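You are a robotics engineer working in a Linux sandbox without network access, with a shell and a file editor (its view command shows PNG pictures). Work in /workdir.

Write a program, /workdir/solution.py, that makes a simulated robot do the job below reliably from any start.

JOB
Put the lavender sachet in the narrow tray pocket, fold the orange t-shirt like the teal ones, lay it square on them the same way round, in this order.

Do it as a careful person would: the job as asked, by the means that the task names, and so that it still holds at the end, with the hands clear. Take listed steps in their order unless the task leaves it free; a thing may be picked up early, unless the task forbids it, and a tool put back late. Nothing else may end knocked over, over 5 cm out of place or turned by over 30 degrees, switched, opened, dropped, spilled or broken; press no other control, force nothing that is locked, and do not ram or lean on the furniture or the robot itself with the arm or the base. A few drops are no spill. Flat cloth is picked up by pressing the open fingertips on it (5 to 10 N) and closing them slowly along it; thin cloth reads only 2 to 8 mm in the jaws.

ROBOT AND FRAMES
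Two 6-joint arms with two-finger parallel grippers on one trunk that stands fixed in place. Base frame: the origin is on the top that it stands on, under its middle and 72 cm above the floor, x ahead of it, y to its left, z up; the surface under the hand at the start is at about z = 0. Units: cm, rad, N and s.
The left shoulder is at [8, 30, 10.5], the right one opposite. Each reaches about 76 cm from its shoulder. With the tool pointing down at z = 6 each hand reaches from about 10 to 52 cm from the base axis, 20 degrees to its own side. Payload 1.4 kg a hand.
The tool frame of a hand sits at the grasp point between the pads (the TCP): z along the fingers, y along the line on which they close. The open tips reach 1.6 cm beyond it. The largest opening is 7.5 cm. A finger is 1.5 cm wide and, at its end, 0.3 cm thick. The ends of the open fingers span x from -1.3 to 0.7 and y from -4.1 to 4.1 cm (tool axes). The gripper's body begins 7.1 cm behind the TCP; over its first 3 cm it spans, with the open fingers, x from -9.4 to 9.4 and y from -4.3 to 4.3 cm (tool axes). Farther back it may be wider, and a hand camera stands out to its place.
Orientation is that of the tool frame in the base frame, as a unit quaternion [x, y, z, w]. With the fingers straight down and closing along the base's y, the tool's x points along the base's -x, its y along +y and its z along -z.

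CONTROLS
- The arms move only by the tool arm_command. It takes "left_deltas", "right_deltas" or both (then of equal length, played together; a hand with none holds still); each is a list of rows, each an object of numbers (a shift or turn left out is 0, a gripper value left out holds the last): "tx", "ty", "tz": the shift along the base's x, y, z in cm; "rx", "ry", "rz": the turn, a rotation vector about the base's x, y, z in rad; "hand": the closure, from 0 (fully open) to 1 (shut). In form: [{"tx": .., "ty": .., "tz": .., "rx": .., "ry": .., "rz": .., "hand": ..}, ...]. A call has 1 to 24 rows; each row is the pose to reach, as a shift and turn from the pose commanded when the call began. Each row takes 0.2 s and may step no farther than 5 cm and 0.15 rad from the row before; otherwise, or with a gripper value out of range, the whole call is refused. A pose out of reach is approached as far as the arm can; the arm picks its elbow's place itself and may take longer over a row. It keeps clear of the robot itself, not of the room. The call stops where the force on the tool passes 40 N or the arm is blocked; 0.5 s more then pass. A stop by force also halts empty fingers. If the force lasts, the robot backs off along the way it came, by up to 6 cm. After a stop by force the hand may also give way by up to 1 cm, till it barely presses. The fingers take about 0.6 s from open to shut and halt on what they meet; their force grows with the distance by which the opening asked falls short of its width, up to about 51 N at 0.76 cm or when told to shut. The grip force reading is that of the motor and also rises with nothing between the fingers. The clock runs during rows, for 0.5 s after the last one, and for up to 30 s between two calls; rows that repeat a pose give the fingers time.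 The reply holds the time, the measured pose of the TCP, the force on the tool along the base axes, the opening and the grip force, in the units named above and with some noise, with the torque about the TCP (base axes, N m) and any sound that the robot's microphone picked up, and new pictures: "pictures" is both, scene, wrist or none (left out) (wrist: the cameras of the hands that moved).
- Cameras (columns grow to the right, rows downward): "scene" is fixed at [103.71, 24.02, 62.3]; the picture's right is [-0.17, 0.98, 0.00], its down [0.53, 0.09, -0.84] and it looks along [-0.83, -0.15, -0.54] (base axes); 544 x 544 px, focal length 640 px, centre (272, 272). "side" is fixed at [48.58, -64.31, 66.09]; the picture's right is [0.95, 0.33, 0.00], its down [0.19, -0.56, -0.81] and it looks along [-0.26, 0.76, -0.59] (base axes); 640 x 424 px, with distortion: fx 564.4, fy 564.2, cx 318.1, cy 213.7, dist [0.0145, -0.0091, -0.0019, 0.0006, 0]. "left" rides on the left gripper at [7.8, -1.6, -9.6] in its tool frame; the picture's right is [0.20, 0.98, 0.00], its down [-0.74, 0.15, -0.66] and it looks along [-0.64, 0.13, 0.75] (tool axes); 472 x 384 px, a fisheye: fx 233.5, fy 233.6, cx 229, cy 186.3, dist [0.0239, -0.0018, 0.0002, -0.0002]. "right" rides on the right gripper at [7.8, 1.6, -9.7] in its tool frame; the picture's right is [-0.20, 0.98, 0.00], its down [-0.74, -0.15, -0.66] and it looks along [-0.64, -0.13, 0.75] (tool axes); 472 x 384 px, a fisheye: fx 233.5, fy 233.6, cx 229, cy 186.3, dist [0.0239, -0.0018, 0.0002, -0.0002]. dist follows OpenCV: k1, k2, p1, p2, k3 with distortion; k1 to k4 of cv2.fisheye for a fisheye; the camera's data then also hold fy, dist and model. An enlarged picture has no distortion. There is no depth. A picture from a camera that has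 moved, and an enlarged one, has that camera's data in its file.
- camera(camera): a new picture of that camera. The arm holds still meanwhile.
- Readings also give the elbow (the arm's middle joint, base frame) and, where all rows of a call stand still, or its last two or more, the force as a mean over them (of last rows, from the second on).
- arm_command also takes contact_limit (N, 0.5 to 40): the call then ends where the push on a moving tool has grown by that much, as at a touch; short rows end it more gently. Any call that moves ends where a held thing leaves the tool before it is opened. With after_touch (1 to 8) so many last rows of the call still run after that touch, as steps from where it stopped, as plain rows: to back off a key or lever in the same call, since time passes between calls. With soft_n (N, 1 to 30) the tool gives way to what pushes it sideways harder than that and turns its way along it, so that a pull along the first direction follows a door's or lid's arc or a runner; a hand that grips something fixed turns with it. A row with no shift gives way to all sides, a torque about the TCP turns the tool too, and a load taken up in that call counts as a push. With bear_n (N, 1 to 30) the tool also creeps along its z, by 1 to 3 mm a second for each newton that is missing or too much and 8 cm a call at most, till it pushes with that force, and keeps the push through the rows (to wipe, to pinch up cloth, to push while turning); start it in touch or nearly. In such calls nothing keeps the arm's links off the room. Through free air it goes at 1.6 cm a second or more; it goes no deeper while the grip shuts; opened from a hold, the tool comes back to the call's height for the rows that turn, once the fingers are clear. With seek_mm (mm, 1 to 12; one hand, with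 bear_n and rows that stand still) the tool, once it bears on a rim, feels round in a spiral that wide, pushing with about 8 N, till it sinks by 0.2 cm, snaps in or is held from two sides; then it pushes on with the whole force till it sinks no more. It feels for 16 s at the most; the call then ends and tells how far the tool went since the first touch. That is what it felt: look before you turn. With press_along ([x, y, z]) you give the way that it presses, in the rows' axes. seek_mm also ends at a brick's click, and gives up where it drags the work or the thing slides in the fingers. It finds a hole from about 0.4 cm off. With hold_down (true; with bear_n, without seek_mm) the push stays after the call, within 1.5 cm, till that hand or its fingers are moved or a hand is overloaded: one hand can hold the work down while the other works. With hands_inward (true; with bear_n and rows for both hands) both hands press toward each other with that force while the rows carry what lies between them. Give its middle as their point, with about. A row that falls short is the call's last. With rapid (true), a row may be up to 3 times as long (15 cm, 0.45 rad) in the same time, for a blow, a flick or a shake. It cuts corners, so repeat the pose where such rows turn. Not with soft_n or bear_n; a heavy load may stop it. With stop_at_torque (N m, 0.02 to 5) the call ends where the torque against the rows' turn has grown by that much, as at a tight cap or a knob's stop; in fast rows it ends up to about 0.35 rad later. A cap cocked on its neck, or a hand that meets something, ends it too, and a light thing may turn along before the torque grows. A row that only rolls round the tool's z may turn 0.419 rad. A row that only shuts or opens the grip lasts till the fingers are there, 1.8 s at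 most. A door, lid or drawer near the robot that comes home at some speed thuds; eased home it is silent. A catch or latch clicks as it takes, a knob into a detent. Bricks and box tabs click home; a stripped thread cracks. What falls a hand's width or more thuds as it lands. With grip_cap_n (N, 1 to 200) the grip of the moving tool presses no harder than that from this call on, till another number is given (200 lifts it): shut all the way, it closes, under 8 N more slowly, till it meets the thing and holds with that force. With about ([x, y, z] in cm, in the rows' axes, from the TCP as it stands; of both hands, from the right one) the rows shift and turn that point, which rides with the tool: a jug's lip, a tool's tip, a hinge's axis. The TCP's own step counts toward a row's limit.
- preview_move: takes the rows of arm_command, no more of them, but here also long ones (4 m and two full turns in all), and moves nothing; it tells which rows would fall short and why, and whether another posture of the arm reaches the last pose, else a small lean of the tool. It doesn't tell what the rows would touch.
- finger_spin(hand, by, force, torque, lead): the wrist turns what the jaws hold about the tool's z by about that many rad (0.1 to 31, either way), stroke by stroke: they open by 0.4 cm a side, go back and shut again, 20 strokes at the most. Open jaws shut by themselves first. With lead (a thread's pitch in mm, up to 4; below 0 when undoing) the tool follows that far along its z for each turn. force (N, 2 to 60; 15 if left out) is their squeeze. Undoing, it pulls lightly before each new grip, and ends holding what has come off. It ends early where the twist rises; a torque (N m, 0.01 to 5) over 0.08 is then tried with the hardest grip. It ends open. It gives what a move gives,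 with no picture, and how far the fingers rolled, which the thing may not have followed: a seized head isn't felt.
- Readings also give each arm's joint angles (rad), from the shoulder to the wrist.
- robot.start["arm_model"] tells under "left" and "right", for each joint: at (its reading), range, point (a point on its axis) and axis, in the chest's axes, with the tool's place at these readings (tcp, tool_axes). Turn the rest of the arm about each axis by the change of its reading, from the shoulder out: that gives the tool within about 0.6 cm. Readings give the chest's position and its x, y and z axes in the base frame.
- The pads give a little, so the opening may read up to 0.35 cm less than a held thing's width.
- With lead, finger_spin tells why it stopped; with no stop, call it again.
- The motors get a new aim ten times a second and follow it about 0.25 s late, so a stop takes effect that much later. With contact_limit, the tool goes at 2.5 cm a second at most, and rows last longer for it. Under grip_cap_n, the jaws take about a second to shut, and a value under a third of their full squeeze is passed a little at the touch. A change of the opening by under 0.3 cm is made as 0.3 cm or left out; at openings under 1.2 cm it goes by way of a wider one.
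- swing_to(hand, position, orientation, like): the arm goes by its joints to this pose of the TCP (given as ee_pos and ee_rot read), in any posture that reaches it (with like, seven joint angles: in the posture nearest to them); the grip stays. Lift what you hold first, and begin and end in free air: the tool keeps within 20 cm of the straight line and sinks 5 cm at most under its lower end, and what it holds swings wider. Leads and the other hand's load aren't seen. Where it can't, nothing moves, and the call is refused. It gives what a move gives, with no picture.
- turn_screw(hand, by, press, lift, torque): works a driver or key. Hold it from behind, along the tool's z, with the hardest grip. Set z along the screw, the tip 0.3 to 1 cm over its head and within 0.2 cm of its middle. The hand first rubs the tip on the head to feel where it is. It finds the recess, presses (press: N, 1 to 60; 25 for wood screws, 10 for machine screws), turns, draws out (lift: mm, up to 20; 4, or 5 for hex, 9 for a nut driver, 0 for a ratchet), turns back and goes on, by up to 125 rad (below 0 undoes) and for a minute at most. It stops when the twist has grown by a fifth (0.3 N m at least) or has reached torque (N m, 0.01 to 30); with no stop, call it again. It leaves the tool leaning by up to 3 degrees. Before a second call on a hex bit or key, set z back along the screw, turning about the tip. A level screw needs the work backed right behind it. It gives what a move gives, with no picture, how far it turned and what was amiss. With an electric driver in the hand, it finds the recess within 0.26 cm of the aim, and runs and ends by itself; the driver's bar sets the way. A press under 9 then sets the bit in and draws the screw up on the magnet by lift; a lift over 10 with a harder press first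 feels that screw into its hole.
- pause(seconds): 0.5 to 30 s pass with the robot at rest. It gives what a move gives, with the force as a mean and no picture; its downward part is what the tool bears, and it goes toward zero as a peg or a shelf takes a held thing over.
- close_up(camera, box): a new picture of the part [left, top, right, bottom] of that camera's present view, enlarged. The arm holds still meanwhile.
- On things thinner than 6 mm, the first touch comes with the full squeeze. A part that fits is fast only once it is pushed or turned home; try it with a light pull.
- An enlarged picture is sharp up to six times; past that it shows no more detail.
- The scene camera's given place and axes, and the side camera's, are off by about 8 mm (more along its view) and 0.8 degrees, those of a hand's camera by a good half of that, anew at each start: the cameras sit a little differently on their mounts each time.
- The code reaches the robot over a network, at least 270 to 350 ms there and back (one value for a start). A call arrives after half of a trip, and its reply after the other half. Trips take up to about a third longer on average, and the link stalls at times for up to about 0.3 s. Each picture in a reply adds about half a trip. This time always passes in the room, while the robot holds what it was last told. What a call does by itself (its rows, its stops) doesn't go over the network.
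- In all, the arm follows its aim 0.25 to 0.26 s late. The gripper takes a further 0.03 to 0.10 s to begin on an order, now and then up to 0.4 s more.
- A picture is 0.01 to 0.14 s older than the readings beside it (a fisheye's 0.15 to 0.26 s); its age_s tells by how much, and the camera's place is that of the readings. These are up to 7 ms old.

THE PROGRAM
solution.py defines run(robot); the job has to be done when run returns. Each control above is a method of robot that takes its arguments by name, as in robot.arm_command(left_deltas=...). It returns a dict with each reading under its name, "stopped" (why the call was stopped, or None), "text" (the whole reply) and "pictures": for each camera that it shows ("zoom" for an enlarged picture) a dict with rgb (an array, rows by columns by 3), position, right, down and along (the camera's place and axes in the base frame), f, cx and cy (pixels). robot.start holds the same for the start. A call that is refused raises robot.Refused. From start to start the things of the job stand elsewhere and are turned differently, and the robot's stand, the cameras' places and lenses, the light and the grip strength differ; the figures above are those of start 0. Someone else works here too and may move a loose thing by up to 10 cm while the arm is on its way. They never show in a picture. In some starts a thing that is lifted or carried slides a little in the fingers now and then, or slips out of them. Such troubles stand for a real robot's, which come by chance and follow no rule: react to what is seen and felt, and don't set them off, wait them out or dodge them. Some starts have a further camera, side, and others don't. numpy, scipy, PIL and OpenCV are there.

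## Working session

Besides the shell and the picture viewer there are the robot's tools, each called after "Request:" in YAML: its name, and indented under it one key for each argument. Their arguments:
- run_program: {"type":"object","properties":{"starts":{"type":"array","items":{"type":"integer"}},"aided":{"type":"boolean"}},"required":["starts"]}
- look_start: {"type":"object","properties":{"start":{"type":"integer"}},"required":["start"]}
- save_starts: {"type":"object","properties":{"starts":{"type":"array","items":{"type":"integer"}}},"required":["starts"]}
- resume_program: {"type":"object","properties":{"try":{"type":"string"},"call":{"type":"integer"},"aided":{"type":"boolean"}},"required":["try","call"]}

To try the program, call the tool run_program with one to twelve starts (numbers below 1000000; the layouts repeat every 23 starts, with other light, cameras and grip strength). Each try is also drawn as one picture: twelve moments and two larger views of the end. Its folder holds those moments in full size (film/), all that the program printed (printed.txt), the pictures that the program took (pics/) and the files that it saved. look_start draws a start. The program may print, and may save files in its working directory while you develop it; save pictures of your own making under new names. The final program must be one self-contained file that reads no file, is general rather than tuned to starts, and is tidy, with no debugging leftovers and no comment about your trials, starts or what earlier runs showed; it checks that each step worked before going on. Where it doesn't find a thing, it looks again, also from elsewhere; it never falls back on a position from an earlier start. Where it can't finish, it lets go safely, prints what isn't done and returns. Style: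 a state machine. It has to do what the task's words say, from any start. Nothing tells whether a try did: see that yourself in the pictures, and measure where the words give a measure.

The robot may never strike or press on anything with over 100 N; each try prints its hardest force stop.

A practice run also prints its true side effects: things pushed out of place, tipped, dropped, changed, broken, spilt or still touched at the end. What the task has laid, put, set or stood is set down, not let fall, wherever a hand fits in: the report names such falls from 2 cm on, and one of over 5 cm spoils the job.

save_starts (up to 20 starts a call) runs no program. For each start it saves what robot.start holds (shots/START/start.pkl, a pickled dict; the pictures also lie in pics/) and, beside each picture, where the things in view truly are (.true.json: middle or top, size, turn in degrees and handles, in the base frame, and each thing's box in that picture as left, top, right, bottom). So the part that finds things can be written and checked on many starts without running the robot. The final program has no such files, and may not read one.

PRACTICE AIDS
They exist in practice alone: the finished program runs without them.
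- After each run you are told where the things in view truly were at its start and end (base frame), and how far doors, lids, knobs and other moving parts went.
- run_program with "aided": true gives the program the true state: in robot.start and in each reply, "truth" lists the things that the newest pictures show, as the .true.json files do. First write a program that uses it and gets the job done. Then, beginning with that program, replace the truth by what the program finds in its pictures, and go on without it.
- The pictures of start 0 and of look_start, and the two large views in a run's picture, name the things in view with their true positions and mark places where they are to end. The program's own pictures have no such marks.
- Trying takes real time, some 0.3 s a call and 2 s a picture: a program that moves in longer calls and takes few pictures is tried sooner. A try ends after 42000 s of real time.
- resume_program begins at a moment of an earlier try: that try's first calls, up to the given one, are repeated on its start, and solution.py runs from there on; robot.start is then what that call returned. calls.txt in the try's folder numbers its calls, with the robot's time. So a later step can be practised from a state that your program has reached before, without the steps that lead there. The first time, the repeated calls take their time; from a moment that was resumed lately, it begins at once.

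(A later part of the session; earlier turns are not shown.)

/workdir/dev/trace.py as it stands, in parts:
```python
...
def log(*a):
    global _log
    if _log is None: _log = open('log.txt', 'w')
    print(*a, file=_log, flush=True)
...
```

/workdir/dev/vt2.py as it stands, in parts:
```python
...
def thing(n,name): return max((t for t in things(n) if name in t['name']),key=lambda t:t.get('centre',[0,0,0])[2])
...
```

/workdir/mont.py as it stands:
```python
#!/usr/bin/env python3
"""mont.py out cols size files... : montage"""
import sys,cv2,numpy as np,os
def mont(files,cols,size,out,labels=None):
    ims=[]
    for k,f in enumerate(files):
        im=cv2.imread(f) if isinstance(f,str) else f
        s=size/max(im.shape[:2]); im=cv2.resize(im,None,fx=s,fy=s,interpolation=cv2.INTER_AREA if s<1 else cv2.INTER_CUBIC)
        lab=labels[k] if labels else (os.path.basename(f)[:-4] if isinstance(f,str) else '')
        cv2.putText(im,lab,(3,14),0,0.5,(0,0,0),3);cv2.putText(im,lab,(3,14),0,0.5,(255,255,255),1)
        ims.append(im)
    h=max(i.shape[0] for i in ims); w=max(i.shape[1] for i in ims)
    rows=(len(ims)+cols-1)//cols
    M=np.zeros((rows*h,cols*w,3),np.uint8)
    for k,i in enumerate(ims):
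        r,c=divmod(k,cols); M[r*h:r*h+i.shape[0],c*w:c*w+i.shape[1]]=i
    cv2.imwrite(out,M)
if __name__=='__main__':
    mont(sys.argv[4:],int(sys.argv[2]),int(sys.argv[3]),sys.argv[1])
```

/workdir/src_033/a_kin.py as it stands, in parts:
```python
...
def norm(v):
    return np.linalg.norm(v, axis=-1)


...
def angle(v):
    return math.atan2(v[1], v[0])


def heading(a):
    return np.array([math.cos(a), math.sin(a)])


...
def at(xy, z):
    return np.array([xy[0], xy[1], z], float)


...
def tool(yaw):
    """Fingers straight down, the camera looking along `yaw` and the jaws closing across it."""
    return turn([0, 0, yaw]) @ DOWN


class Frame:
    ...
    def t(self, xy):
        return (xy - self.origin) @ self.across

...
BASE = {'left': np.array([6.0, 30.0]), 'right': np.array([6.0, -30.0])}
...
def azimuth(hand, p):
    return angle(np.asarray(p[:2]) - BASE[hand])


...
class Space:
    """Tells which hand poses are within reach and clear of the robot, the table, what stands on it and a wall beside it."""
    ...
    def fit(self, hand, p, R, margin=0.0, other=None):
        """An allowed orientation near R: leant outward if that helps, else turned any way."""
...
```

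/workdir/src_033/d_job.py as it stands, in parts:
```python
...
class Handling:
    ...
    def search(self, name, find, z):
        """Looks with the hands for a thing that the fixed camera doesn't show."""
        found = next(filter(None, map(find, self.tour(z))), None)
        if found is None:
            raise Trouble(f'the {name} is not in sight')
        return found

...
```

Request:
run_program:
  starts: [368,371,372,373,374,376,378,379,380,382,385,388]
  aided: true

```text
start 368: the program ran to its end; ended at 302 s after 120 calls; force stops 0; side effects: none; picture: runs/033_start368/film.png
truly, at the start (base frame, cm): lavender sachet middle [51.0, 12.0, 1.1], turned 100.0 degrees; narrow tray pocket top [47.3, 30.2, 0.6], turned 91.0 degrees; orange t-shirt middle [28.8, -18.3, 3.2], its own corners (two of the hem, then the upper outer ends) [[36.7, -18.8, 0.1], [29.4, -18.7, 0.1], [25.1, -7.9, 0.1], [33.3, -26.6, 0.1]], the middle of its top edge [20.7, -15.1, 0.5], 21% lying open; folded teal t-shirt middle [30.9, 29.8, 3.7], turned 91.0 degrees; laundry tray middle [34.1, 30.0, 1.2], turned 91.0 degrees; folded teal t-shirt middle [30.6, 30.1, 1.6], turned 90.0 degrees
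truly, at the end (base frame, cm): lavender sachet middle [47.0, 30.0, 1.7], turned 88.0 degrees; narrow tray pocket top [47.3, 30.2, 0.6], turned 91.0 degrees; orange t-shirt middle [32.0, 30.7, 6.5], its own corners (two of the hem, then the upper outer ends) [[26.1, 27.9, 5.6], [27.6, 36.6, 5.8], [33.4, 34.5, 5.3], [31.0, 26.0, 5.8]], the middle of its top edge [20.8, 33.0, 4.9], 27% lying open; folded teal t-shirt middle [30.9, 29.8, 3.7], turned 91.0 degrees; folded teal t-shirt middle [30.6, 30.1, 1.6], turned 90.0 degrees; laundry tray middle [34.0, 30.0, 1.2], turned 91.0 degrees
Done.

start 371: the program ran to its end; ended at 252 s after 98 calls; force stops 0; side effects: none; picture: runs/033_start371/film.png
truly, at the start (base frame, cm): lavender sachet middle [48.7, 11.8, 1.1], turned 84.0 degrees; narrow tray pocket top [46.7, 31.2, 0.6], turned 94.0 degrees; orange t-shirt middle [37.5, -20.8, 3.2], its own corners (two of the hem, then the upper outer ends) [[45.4, -20.7, 0.1], [38.1, -21.2, 0.1], [33.0, -10.7, 0.1], [42.6, -28.8, 0.1]], the middle of its top edge [29.2, -18.2, 0.5], 20% lying open; folded teal t-shirt middle [30.4, 29.9, 3.7], turned 94.0 degrees; laundry tray middle [33.5, 30.3, 1.2], turned 94.0 degrees; folded teal t-shirt middle [29.9, 30.0, 1.6], turned 93.0 degrees; bulb guard middle [35.7, -33.3, -32.5], turned 90.0 degrees
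truly, at the end (base frame, cm): lavender sachet middle [46.5, 30.9, 1.7], turned 93.0 degrees; narrow tray pocket top [46.7, 31.2, 0.6], turned 94.0 degrees; orange t-shirt middle [33.2, 30.6, 6.5], its own corners (two of the hem, then the upper outer ends) [[36.8, 22.3, 4.9], [24.2, 32.5, 4.9], [34.8, 32.8, 8.3], [33.8, 21.5, 4.8]], the middle of its top edge [20.3, 29.9, 4.9], 28% lying open; folded teal t-shirt middle [30.4, 29.9, 3.7], turned 94.0 degrees; folded teal t-shirt middle [29.9, 30.0, 1.6], turned 93.0 degrees; laundry tray middle [33.5, 30.3, 1.2], turned 94.0 degrees
Done.

start 372: the program ran to its end; ended at 244 s after 96 calls; force stops 0; side effects: none; picture: runs/033_start372/film.png
truly, at the start (base frame, cm): lavender sachet middle [48.6, 10.5, 1.1], turned 80.0 degrees; narrow tray pocket top [46.8, 30.7, 0.6], turned 91.0 degrees; orange t-shirt middle [31.5, -18.8, 3.2], its own corners (two of the hem, then the upper outer ends) [[38.9, -21.7, 0.1], [32.0, -19.4, 0.1], [31.2, -7.8, 0.1], [33.3, -28.1, 0.1]], the middle of its top edge [24.9, -13.2, 0.5], 21% lying open; folded teal t-shirt middle [30.5, 30.1, 3.7], turned 92.0 degrees; laundry tray middle [33.6, 30.4, 1.2], turned 91.0 degrees; folded teal t-shirt middle [30.0, 30.4, 1.6], turned 91.0 degrees
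truly, at the end (base frame, cm): lavender sachet middle [46.6, 30.5, 1.7], turned 90.0 degrees; narrow tray pocket top [46.8, 30.7, 0.6], turned 91.0 degrees; orange t-shirt middle [32.4, 29.6, 6.2], its own corners (two of the hem, then the upper outer ends) [[25.9, 25.1, 6.2], [26.2, 33.6, 5.5], [31.5, 33.0, 5.6], [36.2, 27.0, 7.9]], the middle of its top edge [20.3, 27.8, 4.9], 29% lying open; folded teal t-shirt middle [30.4, 30.1, 3.7], turned 92.0 degrees; folded teal t-shirt middle [30.0, 30.4, 1.6], turned 91.0 degrees; laundry tray middle [33.6, 30.4, 1.2], turned 91.0 degrees
Done.

start 373: the program ran to its end; ended at 283 s after 107 calls; force stops 0; side effects: none; picture: runs/033_start373/film.png
truly, at the start (base frame, cm): lavender sachet middle [53.4, 8.0, 1.1], turned 92.0 degrees; narrow tray pocket top [49.7, 25.5, 0.6], turned 87.0 degrees; orange t-shirt middle [36.6, -24.0, 3.2], its own corners (two of the hem, then the upper outer ends) [[44.5, -24.0, 0.1], [37.2, -24.4, 0.1], [32.1, -13.9, 0.1], [41.7, -32.0, 0.1]], the middle of its top edge [28.3, -21.3, 0.5], 21% lying open; folded teal t-shirt middle [33.4, 26.1, 3.7], turned 88.0 degrees; laundry tray middle [36.5, 26.2, 1.2], turned 87.0 degrees; folded teal t-shirt middle [33.2, 26.7, 1.6], turned 87.0 degrees
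truly, at the end (base frame, cm): lavender sachet middle [49.4, 24.9, 1.7], turned 88.0 degrees; narrow tray pocket top [49.7, 25.5, 0.6], turned 87.0 degrees; orange t-shirt middle [35.0, 25.4, 6.2], its own corners (two of the hem, then the upper outer ends) [[27.6, 23.7, 5.6], [27.3, 29.0, 5.7], [33.0, 27.9, 5.9], [38.9, 21.8, 5.4]], the middle of its top edge [22.8, 24.8, 4.9], 27% lying open; folded teal t-shirt middle [33.4, 26.1, 3.7], turned 88.0 degrees; folded teal t-shirt middle [33.2, 26.7, 1.6], turned 87.0 degrees; laundry tray middle [36.5, 26.2, 1.2], turned 87.0 degrees
Done.

start 374: the program ran to its end; ended at 237 s after 92 calls; force stops 0; side effects: none; picture: runs/033_start374/film.png
truly, at the start (base frame, cm): lavender sachet middle [50.8, 12.0, 1.1], turned 87.0 degrees; narrow tray pocket top [46.4, 30.0, 0.6], turned 89.0 degrees; orange t-shirt middle [30.8, -14.8, 3.2], its own corners (two of the hem, then the upper outer ends) [[38.7, -15.8, 0.1], [31.4, -15.2, 0.1], [27.8, -4.2, 0.1], [34.8, -23.3, 0.1]], the middle of its top edge [23.0, -11.0, 0.5], 20% lying open; folded teal t-shirt middle [30.0, 30.0, 3.7], turned 90.0 degrees; laundry tray middle [33.1, 30.2, 1.2], turned 89.0 degrees; folded teal t-shirt middle [29.8, 30.5, 1.6], turned 89.0 degrees; bulb guard middle [35.7, -33.3, -32.5], turned 90.0 degrees
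truly, at the end (base frame, cm): lavender sachet middle [46.2, 29.5, 1.7], turned 89.0 degrees; narrow tray pocket top [46.4, 30.0, 0.6], turned 89.0 degrees; orange t-shirt middle [30.9, 29.9, 6.3], its own corners (two of the hem, then the upper outer ends) [[24.4, 25.6, 5.6], [25.1, 33.3, 6.0], [25.1, 36.6, 5.6], [31.7, 20.7, 4.3]], the middle of its top edge [18.9, 31.9, 4.9], 27% lying open; folded teal t-shirt middle [30.0, 30.0, 3.7], turned 90.0 degrees; folded teal t-shirt middle [29.8, 30.5, 1.6], turned 89.0 degrees; laundry tray middle [33.1, 30.2, 1.2], turned 89.0 degrees
Done.

start 376: the program ran to its end; ended at 288 s after 114 calls; force stops 0; side effects: none; picture: runs/033_start376/film.png
truly, at the start (base frame, cm): lavender sachet middle [49.2, 10.2, 1.1], turned 106.0 degrees; narrow tray pocket top [46.7, 30.5, 0.6], turned 92.0 degrees; orange t-shirt middle [35.1, -21.3, 3.2], its own corners (two of the hem, then the upper outer ends) [[43.0, -21.9, 0.1], [35.7, -21.7, 0.1], [31.5, -10.8, 0.1], [39.4, -29.7, 0.1]], the middle of its top edge [27.1, -17.9, 0.5], 20% lying open; folded teal t-shirt middle [30.3, 29.8, 3.7], turned 92.0 degrees; laundry tray middle [33.4, 30.1, 1.2], turned 92.0 degrees; folded teal t-shirt middle [29.8, 30.1, 1.6], turned 91.0 degrees; bulb guard middle [35.7, -33.3, -32.5], turned 90.0 degrees
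truly, at the end (base frame, cm): lavender sachet middle [46.9, 30.9, 1.7], turned 91.0 degrees; narrow tray pocket top [46.7, 30.5, 0.6], turned 92.0 degrees; orange t-shirt middle [32.1, 28.3, 6.4], its own corners (two of the hem, then the upper outer ends) [[25.6, 24.6, 6.2], [26.0, 36.4, 4.9], [33.3, 28.7, 5.2], [36.6, 19.7, 4.5]], the middle of its top edge [20.4, 25.9, 5.2], 26% lying open; folded teal t-shirt middle [30.3, 29.8, 3.7], turned 92.0 degrees; folded teal t-shirt middle [29.8, 30.1, 1.6], turned 91.0 degrees; laundry tray middle [33.4, 30.1, 1.2], turned 92.0 degrees
stack: the fingers missed some layers of the folded shirt
Done.

start 378: the program ran to its end; ended at 111 s after 44 calls; force stops 0; side effects: lavender bag on the floor; lavender bag was dropped, not set down; picture: runs/033_start378/film.png
truly, at the start (base frame, cm): lavender sachet middle [53.1, 7.5, 1.1], turned 98.0 degrees; narrow tray pocket top [49.9, 24.5, 0.6], turned 87.0 degrees; orange t-shirt middle [32.9, -22.5, 3.2], its own corners (two of the hem, then the upper outer ends) [[40.8, -21.9, 0.1], [33.6, -22.9, 0.1], [27.7, -12.8, 0.1], [38.6, -30.1, 0.1]], the middle of its top edge [24.5, -20.5, 0.5], 21% lying open; folded teal t-shirt middle [33.5, 25.1, 3.7], turned 88.0 degrees; laundry tray middle [36.6, 25.2, 1.2], turned 87.0 degrees; folded teal t-shirt middle [33.3, 25.7, 1.6], turned 87.0 degrees
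truly, at the end (base frame, cm): lavender sachet middle [71.9, 3.0, -70.9], turned 50.0 degrees; narrow tray pocket top [49.9, 24.5, 0.6], turned 87.0 degrees; orange t-shirt middle [32.9, -22.5, 3.2], its own corners (two of the hem, then the upper outer ends) [[40.8, -21.9, 0.1], [33.6, -22.9, 0.1], [27.7, -12.8, 0.1], [38.6, -30.1, 0.1]], the middle of its top edge [24.5, -20.5, 0.5], 21% lying open; folded teal t-shirt middle [33.5, 25.1, 3.7], turned 88.0 degrees; folded teal t-shirt middle [33.3, 25.7, 1.6], turned 87.0 degrees; laundry tray middle [36.6, 25.2, 1.2], turned 87.0 degrees
stow_sachet: the fingers missed the sachet
stow_sachet: the fingers missed the sachet
stow_sachet: the sachet is not in sight
stow_sachet: the sachet is not in sight
Not done: put the sachet in the pocket; fold the t-shirt; lay it on the pile

start 379: the program ran to its end; ended at 250 s after 98 calls; force stops 0; side effects: none; picture: runs/033_start379/film.png
truly, at the start (base frame, cm): lavender sachet middle [51.2, 10.9, 1.1], turned 106.0 degrees; narrow tray pocket top [45.9, 29.4, 0.6], turned 89.0 degrees; orange t-shirt middle [39.3, -13.7, 3.2], its own corners (two of the hem, then the upper outer ends) [[47.2, -13.0, 0.1], [40.0, -14.1, 0.1], [34.0, -4.1, 0.1], [45.2, -21.2, 0.1]], the middle of its top edge [30.9, -11.8, 0.5], 20% lying open; folded teal t-shirt middle [29.5, 29.5, 3.7], turned 89.0 degrees; laundry tray middle [32.7, 29.7, 1.2], turned 89.0 degrees; folded teal t-shirt middle [29.3, 30.0, 1.6], turned 88.0 degrees
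truly, at the end (base frame, cm): lavender sachet middle [45.8, 29.6, 1.7], turned 84.0 degrees; narrow tray pocket top [45.9, 29.4, 0.6], turned 89.0 degrees; orange t-shirt middle [30.7, 29.2, 6.4], its own corners (two of the hem, then the upper outer ends) [[22.8, 24.6, 5.6], [24.7, 31.2, 5.7], [32.0, 38.6, 8.5], [33.9, 22.0, 5.7]], the middle of its top edge [18.5, 27.1, 4.9], 29% lying open; folded teal t-shirt middle [29.5, 29.5, 3.7], turned 89.0 degrees; folded teal t-shirt middle [29.3, 30.0, 1.6], turned 88.0 degrees; laundry tray middle [32.7, 29.7, 1.2], turned 89.0 degrees
Not done: lay it on the pile

start 380: the program ran to its end; ended at 300 s after 107 calls; force stops 0; side effects: none; picture: runs/033_start380/film.png
truly, at the start (base frame, cm): lavender sachet middle [52.0, 20.3, 1.1], turned 111.0 degrees; narrow tray pocket top [45.1, 40.8, 0.6], turned 90.0 degrees; orange t-shirt middle [38.5, -10.6, 3.2], its own corners (two of the hem, then the upper outer ends) [[46.1, -12.9, 0.1], [39.0, -11.1, 0.1], [37.3, 0.4, 0.1], [40.9, -19.7, 0.1]], the middle of its top edge [31.4, -5.5, 0.5], 20% lying open; laundry tray middle [31.9, 40.8, 1.2], turned 90.0 degrees; folded teal t-shirt middle [28.7, 40.6, 3.7], turned 90.0 degrees; folded teal t-shirt middle [28.5, 41.0, 1.6], turned 89.0 degrees
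truly, at the end (base frame, cm): lavender sachet middle [45.4, 41.2, 1.7], turned -95.0 degrees; narrow tray pocket top [45.2, 40.8, 0.6], turned 90.0 degrees; orange t-shirt middle [30.7, 40.2, 6.2], its own corners (two of the hem, then the upper outer ends) [[22.8, 37.2, 5.7], [26.2, 45.3, 5.6], [35.1, 38.6, 5.8], [30.3, 30.3, 2.0]], the middle of its top edge [18.6, 38.2, 4.9], 29% lying open; folded teal t-shirt middle [28.8, 40.6, 3.7], turned 90.0 degrees; folded teal t-shirt middle [28.5, 41.0, 1.6], turned 89.0 degrees; laundry tray middle [31.9, 40.8, 1.2], turned 90.0 degrees
Done.

start 382: the program ran to its end; ended at 288 s after 109 calls; force stops 0; side effects: none; picture: runs/033_start382/film.png
truly, at the start (base frame, cm): lavender sachet middle [48.5, 13.9, 1.1], turned 78.0 degrees; narrow tray pocket top [45.1, 35.9, 0.6], turned 91.0 degrees; orange t-shirt middle [34.5, -16.4, 3.2], its own corners (two of the hem, then the upper outer ends) [[42.2, -18.3, 0.1], [35.1, -17.0, 0.1], [32.7, -5.5, 0.1], [37.5, -25.4, 0.1]], the middle of its top edge [27.2, -11.8, 0.5], 21% lying open; laundry tray middle [31.9, 35.7, 1.2], turned 91.0 degrees; folded teal t-shirt middle [28.7, 35.4, 3.7], turned 91.0 degrees; folded teal t-shirt middle [28.4, 35.7, 1.6], turned 90.0 degrees
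truly, at the end (base frame, cm): lavender sachet middle [45.5, 35.9, 1.7], turned 95.0 degrees; narrow tray pocket top [45.1, 35.9, 0.6], turned 91.0 degrees; orange t-shirt middle [31.2, 35.9, 6.4], its own corners (two of the hem, then the upper outer ends) [[22.8, 31.4, 6.1], [23.2, 36.7, 5.6], [31.8, 41.7, 6.5], [35.7, 29.3, 5.6]], the middle of its top edge [20.3, 34.5, 4.9], 24% lying open; folded teal t-shirt middle [28.7, 35.4, 3.7], turned 91.0 degrees; folded teal t-shirt middle [28.4, 35.7, 1.6], turned 90.0 degrees; laundry tray middle [31.9, 35.7, 1.2], turned 91.0 degrees
Done.

start 385: the program ran to its end; ended at 247 s after 91 calls; force stops 0; side effects: none; picture: runs/033_start385/film.png
truly, at the start (base frame, cm): lavender sachet middle [51.4, 21.4, 1.1], turned 90.0 degrees; narrow tray pocket top [45.1, 39.2, 0.6], turned 87.0 degrees; orange t-shirt middle [36.8, -9.8, 3.2], its own corners (two of the hem, then the upper outer ends) [[44.7, -10.4, 0.1], [37.4, -10.2, 0.1], [33.1, 0.6, 0.1], [41.2, -18.1, 0.1]], the middle of its top edge [28.8, -6.5, 0.5], 21% lying open; laundry tray middle [31.9, 39.8, 1.2], turned 87.0 degrees; folded teal t-shirt middle [28.8, 39.7, 3.7], turned 88.0 degrees; folded teal t-shirt middle [28.5, 40.3, 1.6], turned 87.0 degrees; tap pin middle [38.7, 15.0, -30.8], turned 90.0 degrees
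truly, at the end (base frame, cm): lavender sachet middle [44.7, 38.9, 1.7], turned 86.0 degrees; narrow tray pocket top [45.1, 39.2, 0.6], turned 87.0 degrees; orange t-shirt middle [30.0, 40.2, 6.3], its own corners (two of the hem, then the upper outer ends) [[21.9, 36.5, 5.6], [22.6, 47.3, 5.8], [29.3, 42.5, 5.2], [31.8, 30.9, 4.6]], the middle of its top edge [18.3, 40.6, 4.9], 25% lying open; folded teal t-shirt middle [28.7, 39.7, 3.7], turned 88.0 degrees; folded teal t-shirt middle [28.5, 40.3, 1.6], turned 87.0 degrees; laundry tray middle [31.8, 39.8, 1.2], turned 87.0 degrees
Done.

start 388: the program ran to its end; ended at 245 s after 91 calls; force stops 0; side effects: none; picture: runs/033_start388/film.png
truly, at the start (base frame, cm): lavender sachet middle [50.1, 20.9, 1.1], turned 99.0 degrees; narrow tray pocket top [45.3, 39.5, 0.6], turned 87.0 degrees; orange t-shirt middle [35.1, -10.7, 3.2], its own corners (two of the hem, then the upper outer ends) [[42.9, -9.2, 0.1], [35.8, -10.9, 0.1], [29.0, -1.5, 0.1], [41.5, -17.6, 0.1]], the middle of its top edge [26.5, -9.5, 0.5], 21% lying open; laundry tray middle [32.1, 40.2, 1.2], turned 87.0 degrees; folded teal t-shirt middle [28.9, 40.2, 3.7], turned 88.0 degrees; folded teal t-shirt middle [28.7, 40.8, 1.6], turned 87.0 degrees
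truly, at the end (base frame, cm): lavender sachet middle [45.1, 40.4, 1.7], turned -94.0 degrees; narrow tray pocket top [45.3, 39.5, 0.6], turned 87.0 degrees; orange t-shirt middle [30.3, 40.2, 6.6], its own corners (two of the hem, then the upper outer ends) [[21.3, 37.0, 5.3], [25.3, 44.7, 5.6], [31.6, 49.9, 5.4], [33.2, 34.6, 5.6]], the middle of its top edge [18.1, 39.2, 4.9], 25% lying open; folded teal t-shirt middle [28.9, 40.2, 3.7], turned 88.0 degrees; folded teal t-shirt middle [28.7, 40.8, 1.6], turned 87.0 degrees; laundry tray middle [32.0, 40.2, 1.2], turned 87.0 degrees
Done.
```

```bash
cd /workdir; grep -v "^TRUTH\|^END" runs/033_start378/log.txt | cut -c1-170 | head -60; ls runs/033_start378/pics | head -40
```

```text
VARIANT tip 14.5 lift 5.0
CAMERA scene
STATE survey frame None
[1.6 real 4] n4 gap41.8 l cmd[26.0, 26.0, 19.0] at[26.5, 26.0, 18.8] Fz3.9 w7.49 r cmd[26.0, -26.0, 19.0] at[26.4, -26.2, 19.5] Fz1.4 w7.49 
  PIC 2 survey scene scene
  PILE err s 0.4 t 0.8 yaw 0.6 pocket 0.4
  PIC 3 survey - left
[4.3 real 8] n6 gap41.7 l cmd[40.4, 25.7, 9.0] at[40.2, 25.9, 8.6] Fz-2.2 w7.49 left
  PILE err s -0.8 t -0.1 yaw 0.6 pocket -0.8
  CAL [45.4, 25.6] moved [-1.3, -0.9] w 1.0 
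  PIC 4 survey - left
[8.6 real 12] n16 gap38.7 l cmd[49.1, 24.6, 6.0] at[48.9, 24.7, 6.1] Fz0.1 w7.49 left
  POCKET err s 0.4 yaw -1.3
STATE stow_sachet frame None
[12.1 real 9] n11 gap38.6 l cmd[26.0, 15.0, 19.0] at[26.4, 14.6, 19.2] Fz0.0 w7.49 r cmd[26.0, -37.0, 19.0] at[25.7, -36.8, 18.8] Fz-2.2 w7.49 
  PIC 6 stow_sachet scene scene
  PIC 7 stow_sachet - left
[16.2 real 12] n13 gap35.7 l cmd[53.5, 7.7, 5.4] at[53.3, 7.3, 5.2] Fz2.3 w7.49 left
  PIC 8 stow_sachet - left
[18.5 real 7] n6 gap35.8 l cmd[57.4, 5.9, 5.4] at[57.3, 5.7, 4.7] Fz1.4 w7.49 left
  PIC 9 stow_sachet - left
[20.8 real 7] n6 gap35.9 l cmd[60.9, 4.3, 5.4] at[60.8, 3.9, 5.4] Fz0.4 w7.49 left
[23.3 real 5] n7 gap36.2 l cmd[61.2, 4.5, 0.7] at[61.0, 4.3, 2.0] Fz6.8 w7.49 
[30.9 real 21] n1 gap36.8 l cmd[61.2, 4.5, 0.7] at[62.0, 4.0, 2.4] Fz1.2 w0.0 
[33.0 real 6] n5 gap36.3 l cmd[61.2, 4.5, 9.0] at[61.1, 4.9, 9.0] Fz-1.5 w7.49 
TROUBLE stow_sachet the fingers missed the sachet
[35.7 real 7] n9 gap35.5 l cmd[26.0, 15.0, 19.0] at[26.5, 15.1, 19.0] Fz4.3 w7.49 r cmd[26.0, -37.0, 19.0] at[25.8, -36.9, 18.9] Fz-1.4 w7.49 
STATE stow_sachet frame None
  PIC 14 stow_sachet scene scene
  PIC 15 stow_sachet - left
[39.9 real 10] n14 gap35.5 l cmd[64.5, 3.4, 5.4] at[64.4, 3.4, 5.4] Fz1.5 w7.49 left
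  PIC 16 stow_sachet - left
[42.0 real 6] n5 gap36.8 l cmd[63.2, 4.5, 5.4] at[63.0, 4.5, 4.5] Fz0.0 w7.49 left
  CAL [64.5, 3.4] moved [-1.4, 1.1] w 0.5 
[44.5 real 6] n7 gap36.9 l cmd[63.2, 4.5, 0.7] at[63.1, 4.5, 2.3] Fz7.1 w7.49 
[50.4 real 16] n1 gap37.5 l cmd[63.2, 4.5, 0.7] at[63.6, 4.4, 2.0] Fz1.3 w0.0 
[53.0 real 7] n5 gap36.8 l cmd[63.2, 4.5, 9.0] at[63.4, 4.8, 9.3] Fz-4.0 w7.49 
TROUBLE stow_sachet the fingers missed the sachet
[55.9 real 7] n10 gap35.7 l cmd[26.0, 15.0, 19.0] at[26.6, 15.0, 19.2] Fz4.4 w7.49 r cmd[26.0, -37.0, 19.0] at[25.8, -36.9, 18.9] Fz-1.1 w7.49 
STATE stow_sachet frame None
  PIC 21 stow_sachet scene scene
  PIC 22 stow_sachet - right left
[59.2 real 10] n9 gap44.4 l cmd[46.0, 40.0, 15.0] at[46.0, 39.6, 15.2] Fz-3.2 w7.49 r cmd[26.0, -37.0, 19.0] at[25.8, -36.9, 18.9] Fz-1.9 w7.49 right/left
  PIC 23 stow_sachet - right left
[61.4 real 8] n5 gap50.8 l cmd[32.0, 40.0, 15.0] at[32.4, 40.0, 15.2] Fz3.4 w7.49 r cmd[26.0, -37.0, 19.0] at[25.8, -36.9, 18.9] Fz-0.1 w7.49 right/left
  PIC 24 stow_sachet - right left
[64.1 real 9] n7 gap49.4 l cmd[46.0, 22.0, 15.0] at[46.0, 22.0, 15.1] Fz-3.8 w7.49 r cmd[26.0, -37.0, 19.0] at[25.8, -36.9, 18.9] Fz-1.8 w7.49 right/left
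  PIC 25 stow_sachet - right left
[66.4 real 8] n5 gap45.8 l cmd[32.0, 22.0, 15.0] at[32.4, 22.0, 14.7] Fz2.0 w7.49 r cmd[26.0, -37.0, 19.0] at[25.8, -36.9, 18.9] Fz0.2 w7.49 right/left
  PIC 26 stow_sachet - right left
[69.0 real 8] n7 gap33.2 l cmd[46.0, 4.0, 15.0] at[45.9, 4.2, 15.5] Fz-5.7 w7.49 r cmd[26.0, -37.0, 19.0] at[25.8, -36.9, 18.9] Fz-1.0 w7.49 right/left
  PIC 27 stow_sachet - right left
[71.3 real 8] n5 gap27.1 l cmd[32.0, 4.0, 15.0] at[32.4, 4.0, 14.7] Fz2.2 w7.49 r cmd[26.0, -37.0, 19.0] at[25.8, -36.9, 18.9] Fz-0.6 w7.49 right/left
  PIC 28 stow_sachet - right left
[74.3 real 10] n9 gap19.3 l cmd[26.0, 15.0, 19.0] at[26.4, 14.6, 19.1] Fz2.9 w7.49 r cmd[46.0, -14.0, 15.0] at[46.0, -14.4, 15.2] Fz-4.7 w7.49 right/left
  PIC 29 stow_sachet - right left
[76.6 real 7] n5 gap15.8 l cmd[26.0, 15.0, 19.0] at[26.4, 14.6, 19.1] Fz3.7 w7.49 r cmd[32.0, -14.0, 15.0] at[32.3, -14.2, 14.9] Fz2.3 w7.49 right/left
  PIC 30 stow_sachet - right left
[79.2 real 9] n7 gap19.9 l cmd[26.0, 15.0, 19.0] at[26.4, 14.7, 19.0] Fz2.1 w7.49 r cmd[46.0, -32.0, 15.0] at[45.9, -32.1, 15.2] Fz-3.8 w7.49 right/left
  PIC 31 stow_sachet - right left
000_left.json
000_left.png
000_right.json
000_right.png
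000_scene.json
000_scene.png
000_side.json
000_side.png
002_scene.json
002_scene.png
003_left.json
003_left.png
004_left.json
004_left.png
007_scene.json
007_scene.png
008_left.json
008_left.png
009_left.json
009_left.png
011_left.json
011_left.png
017_scene.json
017_scene.png
018_left.json
018_left.png
019_left.json
019_left.png
027_scene.json
027_scene.png
028_left.json
028_left.png
028_right.json
028_right.png
029_left.json
029_left.png
029_right.json
029_right.png
031_left.json
031_left.png
```

View /workdir/runs/033_start378/film.png

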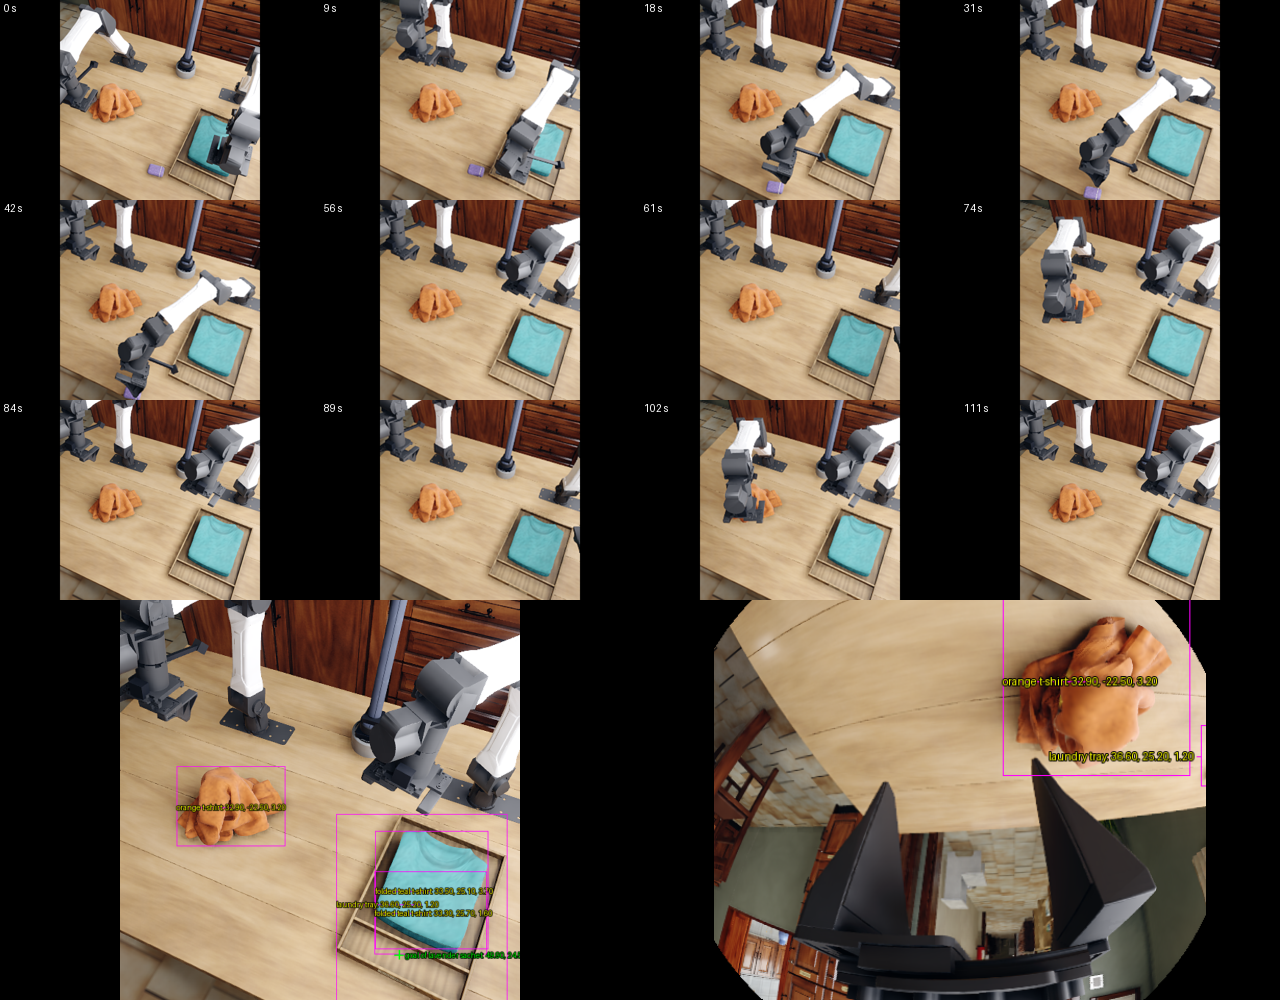

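```bash
cd /workdir; cat > sa.py <<'EOF'
exec(open('/workdir/dev/vt2.py').read())
import glob
sp=Space(); n=0; moved=0
for d in sorted(glob.glob('runs/0[23]*_start*')):
    try: L=open(d+'/log.txt').read().splitlines()
    except: continue
    I=[k for k,l in enumerate(L) if l.startswith('STATE stow_sachet')]
    if not I: continue
    W=[l for l in L[I[0]:I[0]+25] if re.search(r'n1 .*l cmd',l)]
    if not W: continue
    w=W[0]; c,a=[np.array(eval(q)) for q in re.findall(r'\[-?[\d.]+, .*?\]',w)[:2]]; no_=int(d.split('start')[1].split('_')[0]); t=thing(no_,'sachet'); n+=1
    al=heading(math.radians(t['yaw'])); yaw=angle(al*np.sign(al@heading(azimuth('left',c)-0.3)))
    tl=[sp.fit('left',at(c,z),tool(yaw),0.02)[2,1] for z in (5.4,0.7)]; m=c[:2]-t['centre'][:2]; moved+=norm(m)>2.5
    if norm(m)>2.5 or abs(tl[0])>0.12: print(d[5:],'at',a,'moved',m.round(1),'r %.1f'%norm(c[:2]-BASE['left']),'tilt %.2f %.2f'%tuple(tl),re.findall(r' w(\S+)',w),'tries',len(I))
print(n,moved)
EOF
python sa.py; python mont.py /tmp/a.png 5 380 runs/033_start378/pics/0{08,09,11,18,19}_left.png
```

```text
023_start10 at [52.9  7.7  0.9] moved [-0.3  0.3] r 51.8 tilt 0.19 0.15 ['4.26'] tries 1
023_start114 at [50.1  0.1  1.4] moved [ 0.  -0.4] r 53.2 tilt 0.23 0.17 ['4.45'] tries 1
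023_start147 at [50.9  0.9  1.3] moved [0.2 0.8] r 53.4 tilt 0.21 0.16 ['4.23'] tries 1
023_start2 at [51.4 -0.2  1.5] moved [-0.1 -0.6] r 54.2 tilt 0.26 0.22 ['4.34'] tries 1
023_start21 at [47.9 -1.6  1.4] moved [-0.5 -0.6] r 52.3 tilt 0.18 0.15 ['4.33'] tries 1
023_start3 at [55.  11.9  0.9] moved [6.4 0.3] r 52.3 tilt 0.19 0.12 ['4.15'] tries 1
024_start114 at [50.2  0.   1.4] moved [ 0.  -0.4] r 53.2 tilt 0.23 0.17 ['4.45'] tries 1
024_start147 at [50.9  0.9  1.2] moved [0.2 0.8] r 53.4 tilt 0.21 0.16 ['4.26'] tries 1
024_start2 at [51.3 -0.1  1.4] moved [-0.2 -0.5] r 54.1 tilt 0.26 0.22 ['4.29'] tries 1
024_start21 at [47.9 -1.6  1.6] moved [-0.5 -0.6] r 52.3 tilt 0.18 0.15 ['4.29'] tries 1
024_start9 at [56.6 -2.3  1.4] moved [ 5.8 -2.3] r 59.8 tilt 0.34 0.31 ['4.32'] tries 2
025_start114 at [50.2  0.1  1.3] moved [ 0.  -0.4] r 53.2 tilt 0.23 0.17 ['4.33'] tries 4
025_start147 at [50.9  0.8  1.2] moved [0.1 0.7] r 53.4 tilt 0.21 0.16 ['4.24'] tries 1
025_start2 at [51.3 -0.1  1.3] moved [-0.1 -0.5] r 54.1 tilt 0.26 0.22 ['4.34'] tries 1
025_start21 at [47.9 -1.7  1.5] moved [-0.5 -0.6] r 52.3 tilt 0.18 0.15 ['4.33'] tries 1
025_start9 at [50.6  0.8  1.1] moved [-0.1  0.7] r 53.2 tilt 0.21 0.16 ['4.22'] tries 1
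026_start114 at [50.2  0.1  1.4] moved [ 0.  -0.4] r 53.2 tilt 0.23 0.17 ['4.45'] tries 1
026_start200 at [52.8  6.8  1. ] moved [-0.7  0.4] r 52.1 tilt 0.19 0.15 ['4.22'] tries 1
026_start205 at [48.4 -1.7  1.2] moved [ 0.1 -0.7] r 52.8 tilt 0.20 0.15 ['4.25'] tries 1
026_start206 at [50.2  0.4  1.4] moved [ 0.  -0.3] r 53.1 tilt 0.23 0.17 ['4.32'] tries 1
026_start209 at [51.5  0.4  1.5] moved [-0.1 -0.3] r 54.0 tilt 0.26 0.20 ['4.35'] tries 1
027_start10 at [52.8  7.6  0.8] moved [-0.2  0.2] r 51.9 tilt 0.21 0.15 ['4.26'] tries 1
027_start114 at [50.2  0.1  1.4] moved [ 0.  -0.3] r 53.1 tilt 0.23 0.17 ['4.25'] tries 1
027_start16 at [52.9  7.2  1. ] moved [-0.6  0.8] r 52.0 tilt 0.19 0.15 ['4.22'] tries 1
027_start2 at [51.3 -0.1  1.5] moved [-0.1 -0.5] r 54.1 tilt 0.26 0.22 ['4.24'] tries 1
027_start21 at [47.8 -1.1  1.2] moved [-0.4 -0.2] r 52.1 tilt 0.19 0.14 ['4.21'] tries 1
027_start5 at [53.1  8.4  1.1] moved [-0.2  0.6] r 51.8 tilt 0.20 0.13 ['4.22'] tries 1
028_start114 at [50.3  0.   1.3] moved [ 0.  -0.5] r 53.2 tilt 0.23 0.17 ['4.45'] tries 1
028_start16 at [45.8  4.   0.4] moved [-7.5 -2.7] r 47.7 tilt 0.08 0.02 ['4.22'] tries 1
028_start2 at [51.4 -0.2  1.4] moved [-0.1 -0.6] r 54.2 tilt 0.26 0.22 ['4.34'] tries 1
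028_start21 at [47.8 -1.5  1.2] moved [-0.4 -0.7] r 52.4 tilt 0.18 0.15 ['4.21'] tries 1
028_start5 at [53.2  8.3  1.6] moved [-0.2  0.5] r 51.9 tilt 0.20 0.13 ['4.06'] tries 1
028_start7 at [55.4  6.5  0.5] moved [7.2 5. ] r 54.8 tilt 0.19 0.15 ['4.16'] tries 1
028_start9 at [50.8  0.8  1.1] moved [0.2 0.7] r 53.5 tilt 0.21 0.18 ['4.26'] tries 1
029_start2 at [51.6  0.1  1.2] moved [ 0.2 -0.4] r 54.3 tilt 0.28 0.22 ['4.32'] tries 1
029_start21 at [40.7 -1.5  0.8] moved [-7.5 -0.8] r 47.0 tilt 0.06 0.02 ['4.06'] tries 1
029_start5 at [53.2  8.5  1.1] moved [-0.1  0.7] r 51.9 tilt 0.20 0.13 ['4.22'] tries 1
029_start9 at [50.8  0.8  1. ] moved [0.2 0.7] r 53.5 tilt 0.21 0.18 ['4.26'] tries 1
030_start301 at [51.6  0.3  1.4] moved [ 0.2 -0.5] r 54.4 tilt 0.28 0.22 ['4.37'] tries 1
030_start308 at [50.5  0.9  1.1] moved [-0.2  0.6] r 53.2 tilt 0.20 0.16 ['4.26'] tries 1
030_start315 at [46.   4.   0.4] moved [-7.3 -2.6] r 47.8 tilt 0.08 0.02 ['4.18'] tries 1
030_start320 at [48.2 -1.3  1.3] moved [-0.2 -0.3] r 52.3 tilt 0.19 0.15 ['4.25'] tries 1
030_start321 at [50.1  0.3  1.4] moved [ 0.  -0.2] r 53.1 tilt 0.23 0.17 ['4.29'] tries 1
031_start327 at [53.5  8.   0.9] moved [0.1 0. ] r 52.3 tilt 0.20 0.16 ['4.36'] tries 1
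031_start332 at [53.   7.8  0.9] moved [-0.1  0.5] r 51.9 tilt 0.19 0.15 ['4.28'] tries 1
032_start347 at [51.6  0.   1.4] moved [ 0.3 -0.5] r 54.5 tilt 0.28 0.22 ['4.29'] tries 1
032_start354 at [50.7  0.5  1. ] moved [0.1 0.4] r 53.5 tilt 0.20 0.17 ['4.3'] tries 1
032_start361 at [53.1  7.7  0.9] moved [-0.3  1.3] r 52.0 tilt 0.19 0.15 ['4.54'] tries 1
032_start366 at [48.3 -1.6  1.2] moved [ 0.1 -0.7] r 52.8 tilt 0.20 0.15 ['4.28'] tries 1
032_start367 at [41.8  4.8  0.6] moved [-8.2  4.1] r 43.9 tilt 0.00 0.00 ['3.98'] tries 1
033_start373 at [53.4  8.5  1.4] moved [0.  0.7] r 52.0 tilt 0.20 0.13 ['4.19'] tries 1
033_start378 at [62.   4.   2.4] moved [ 8.1 -3. ] r 60.8 tilt 0.44 0.40 ['0.0'] tries 4
132 8
```

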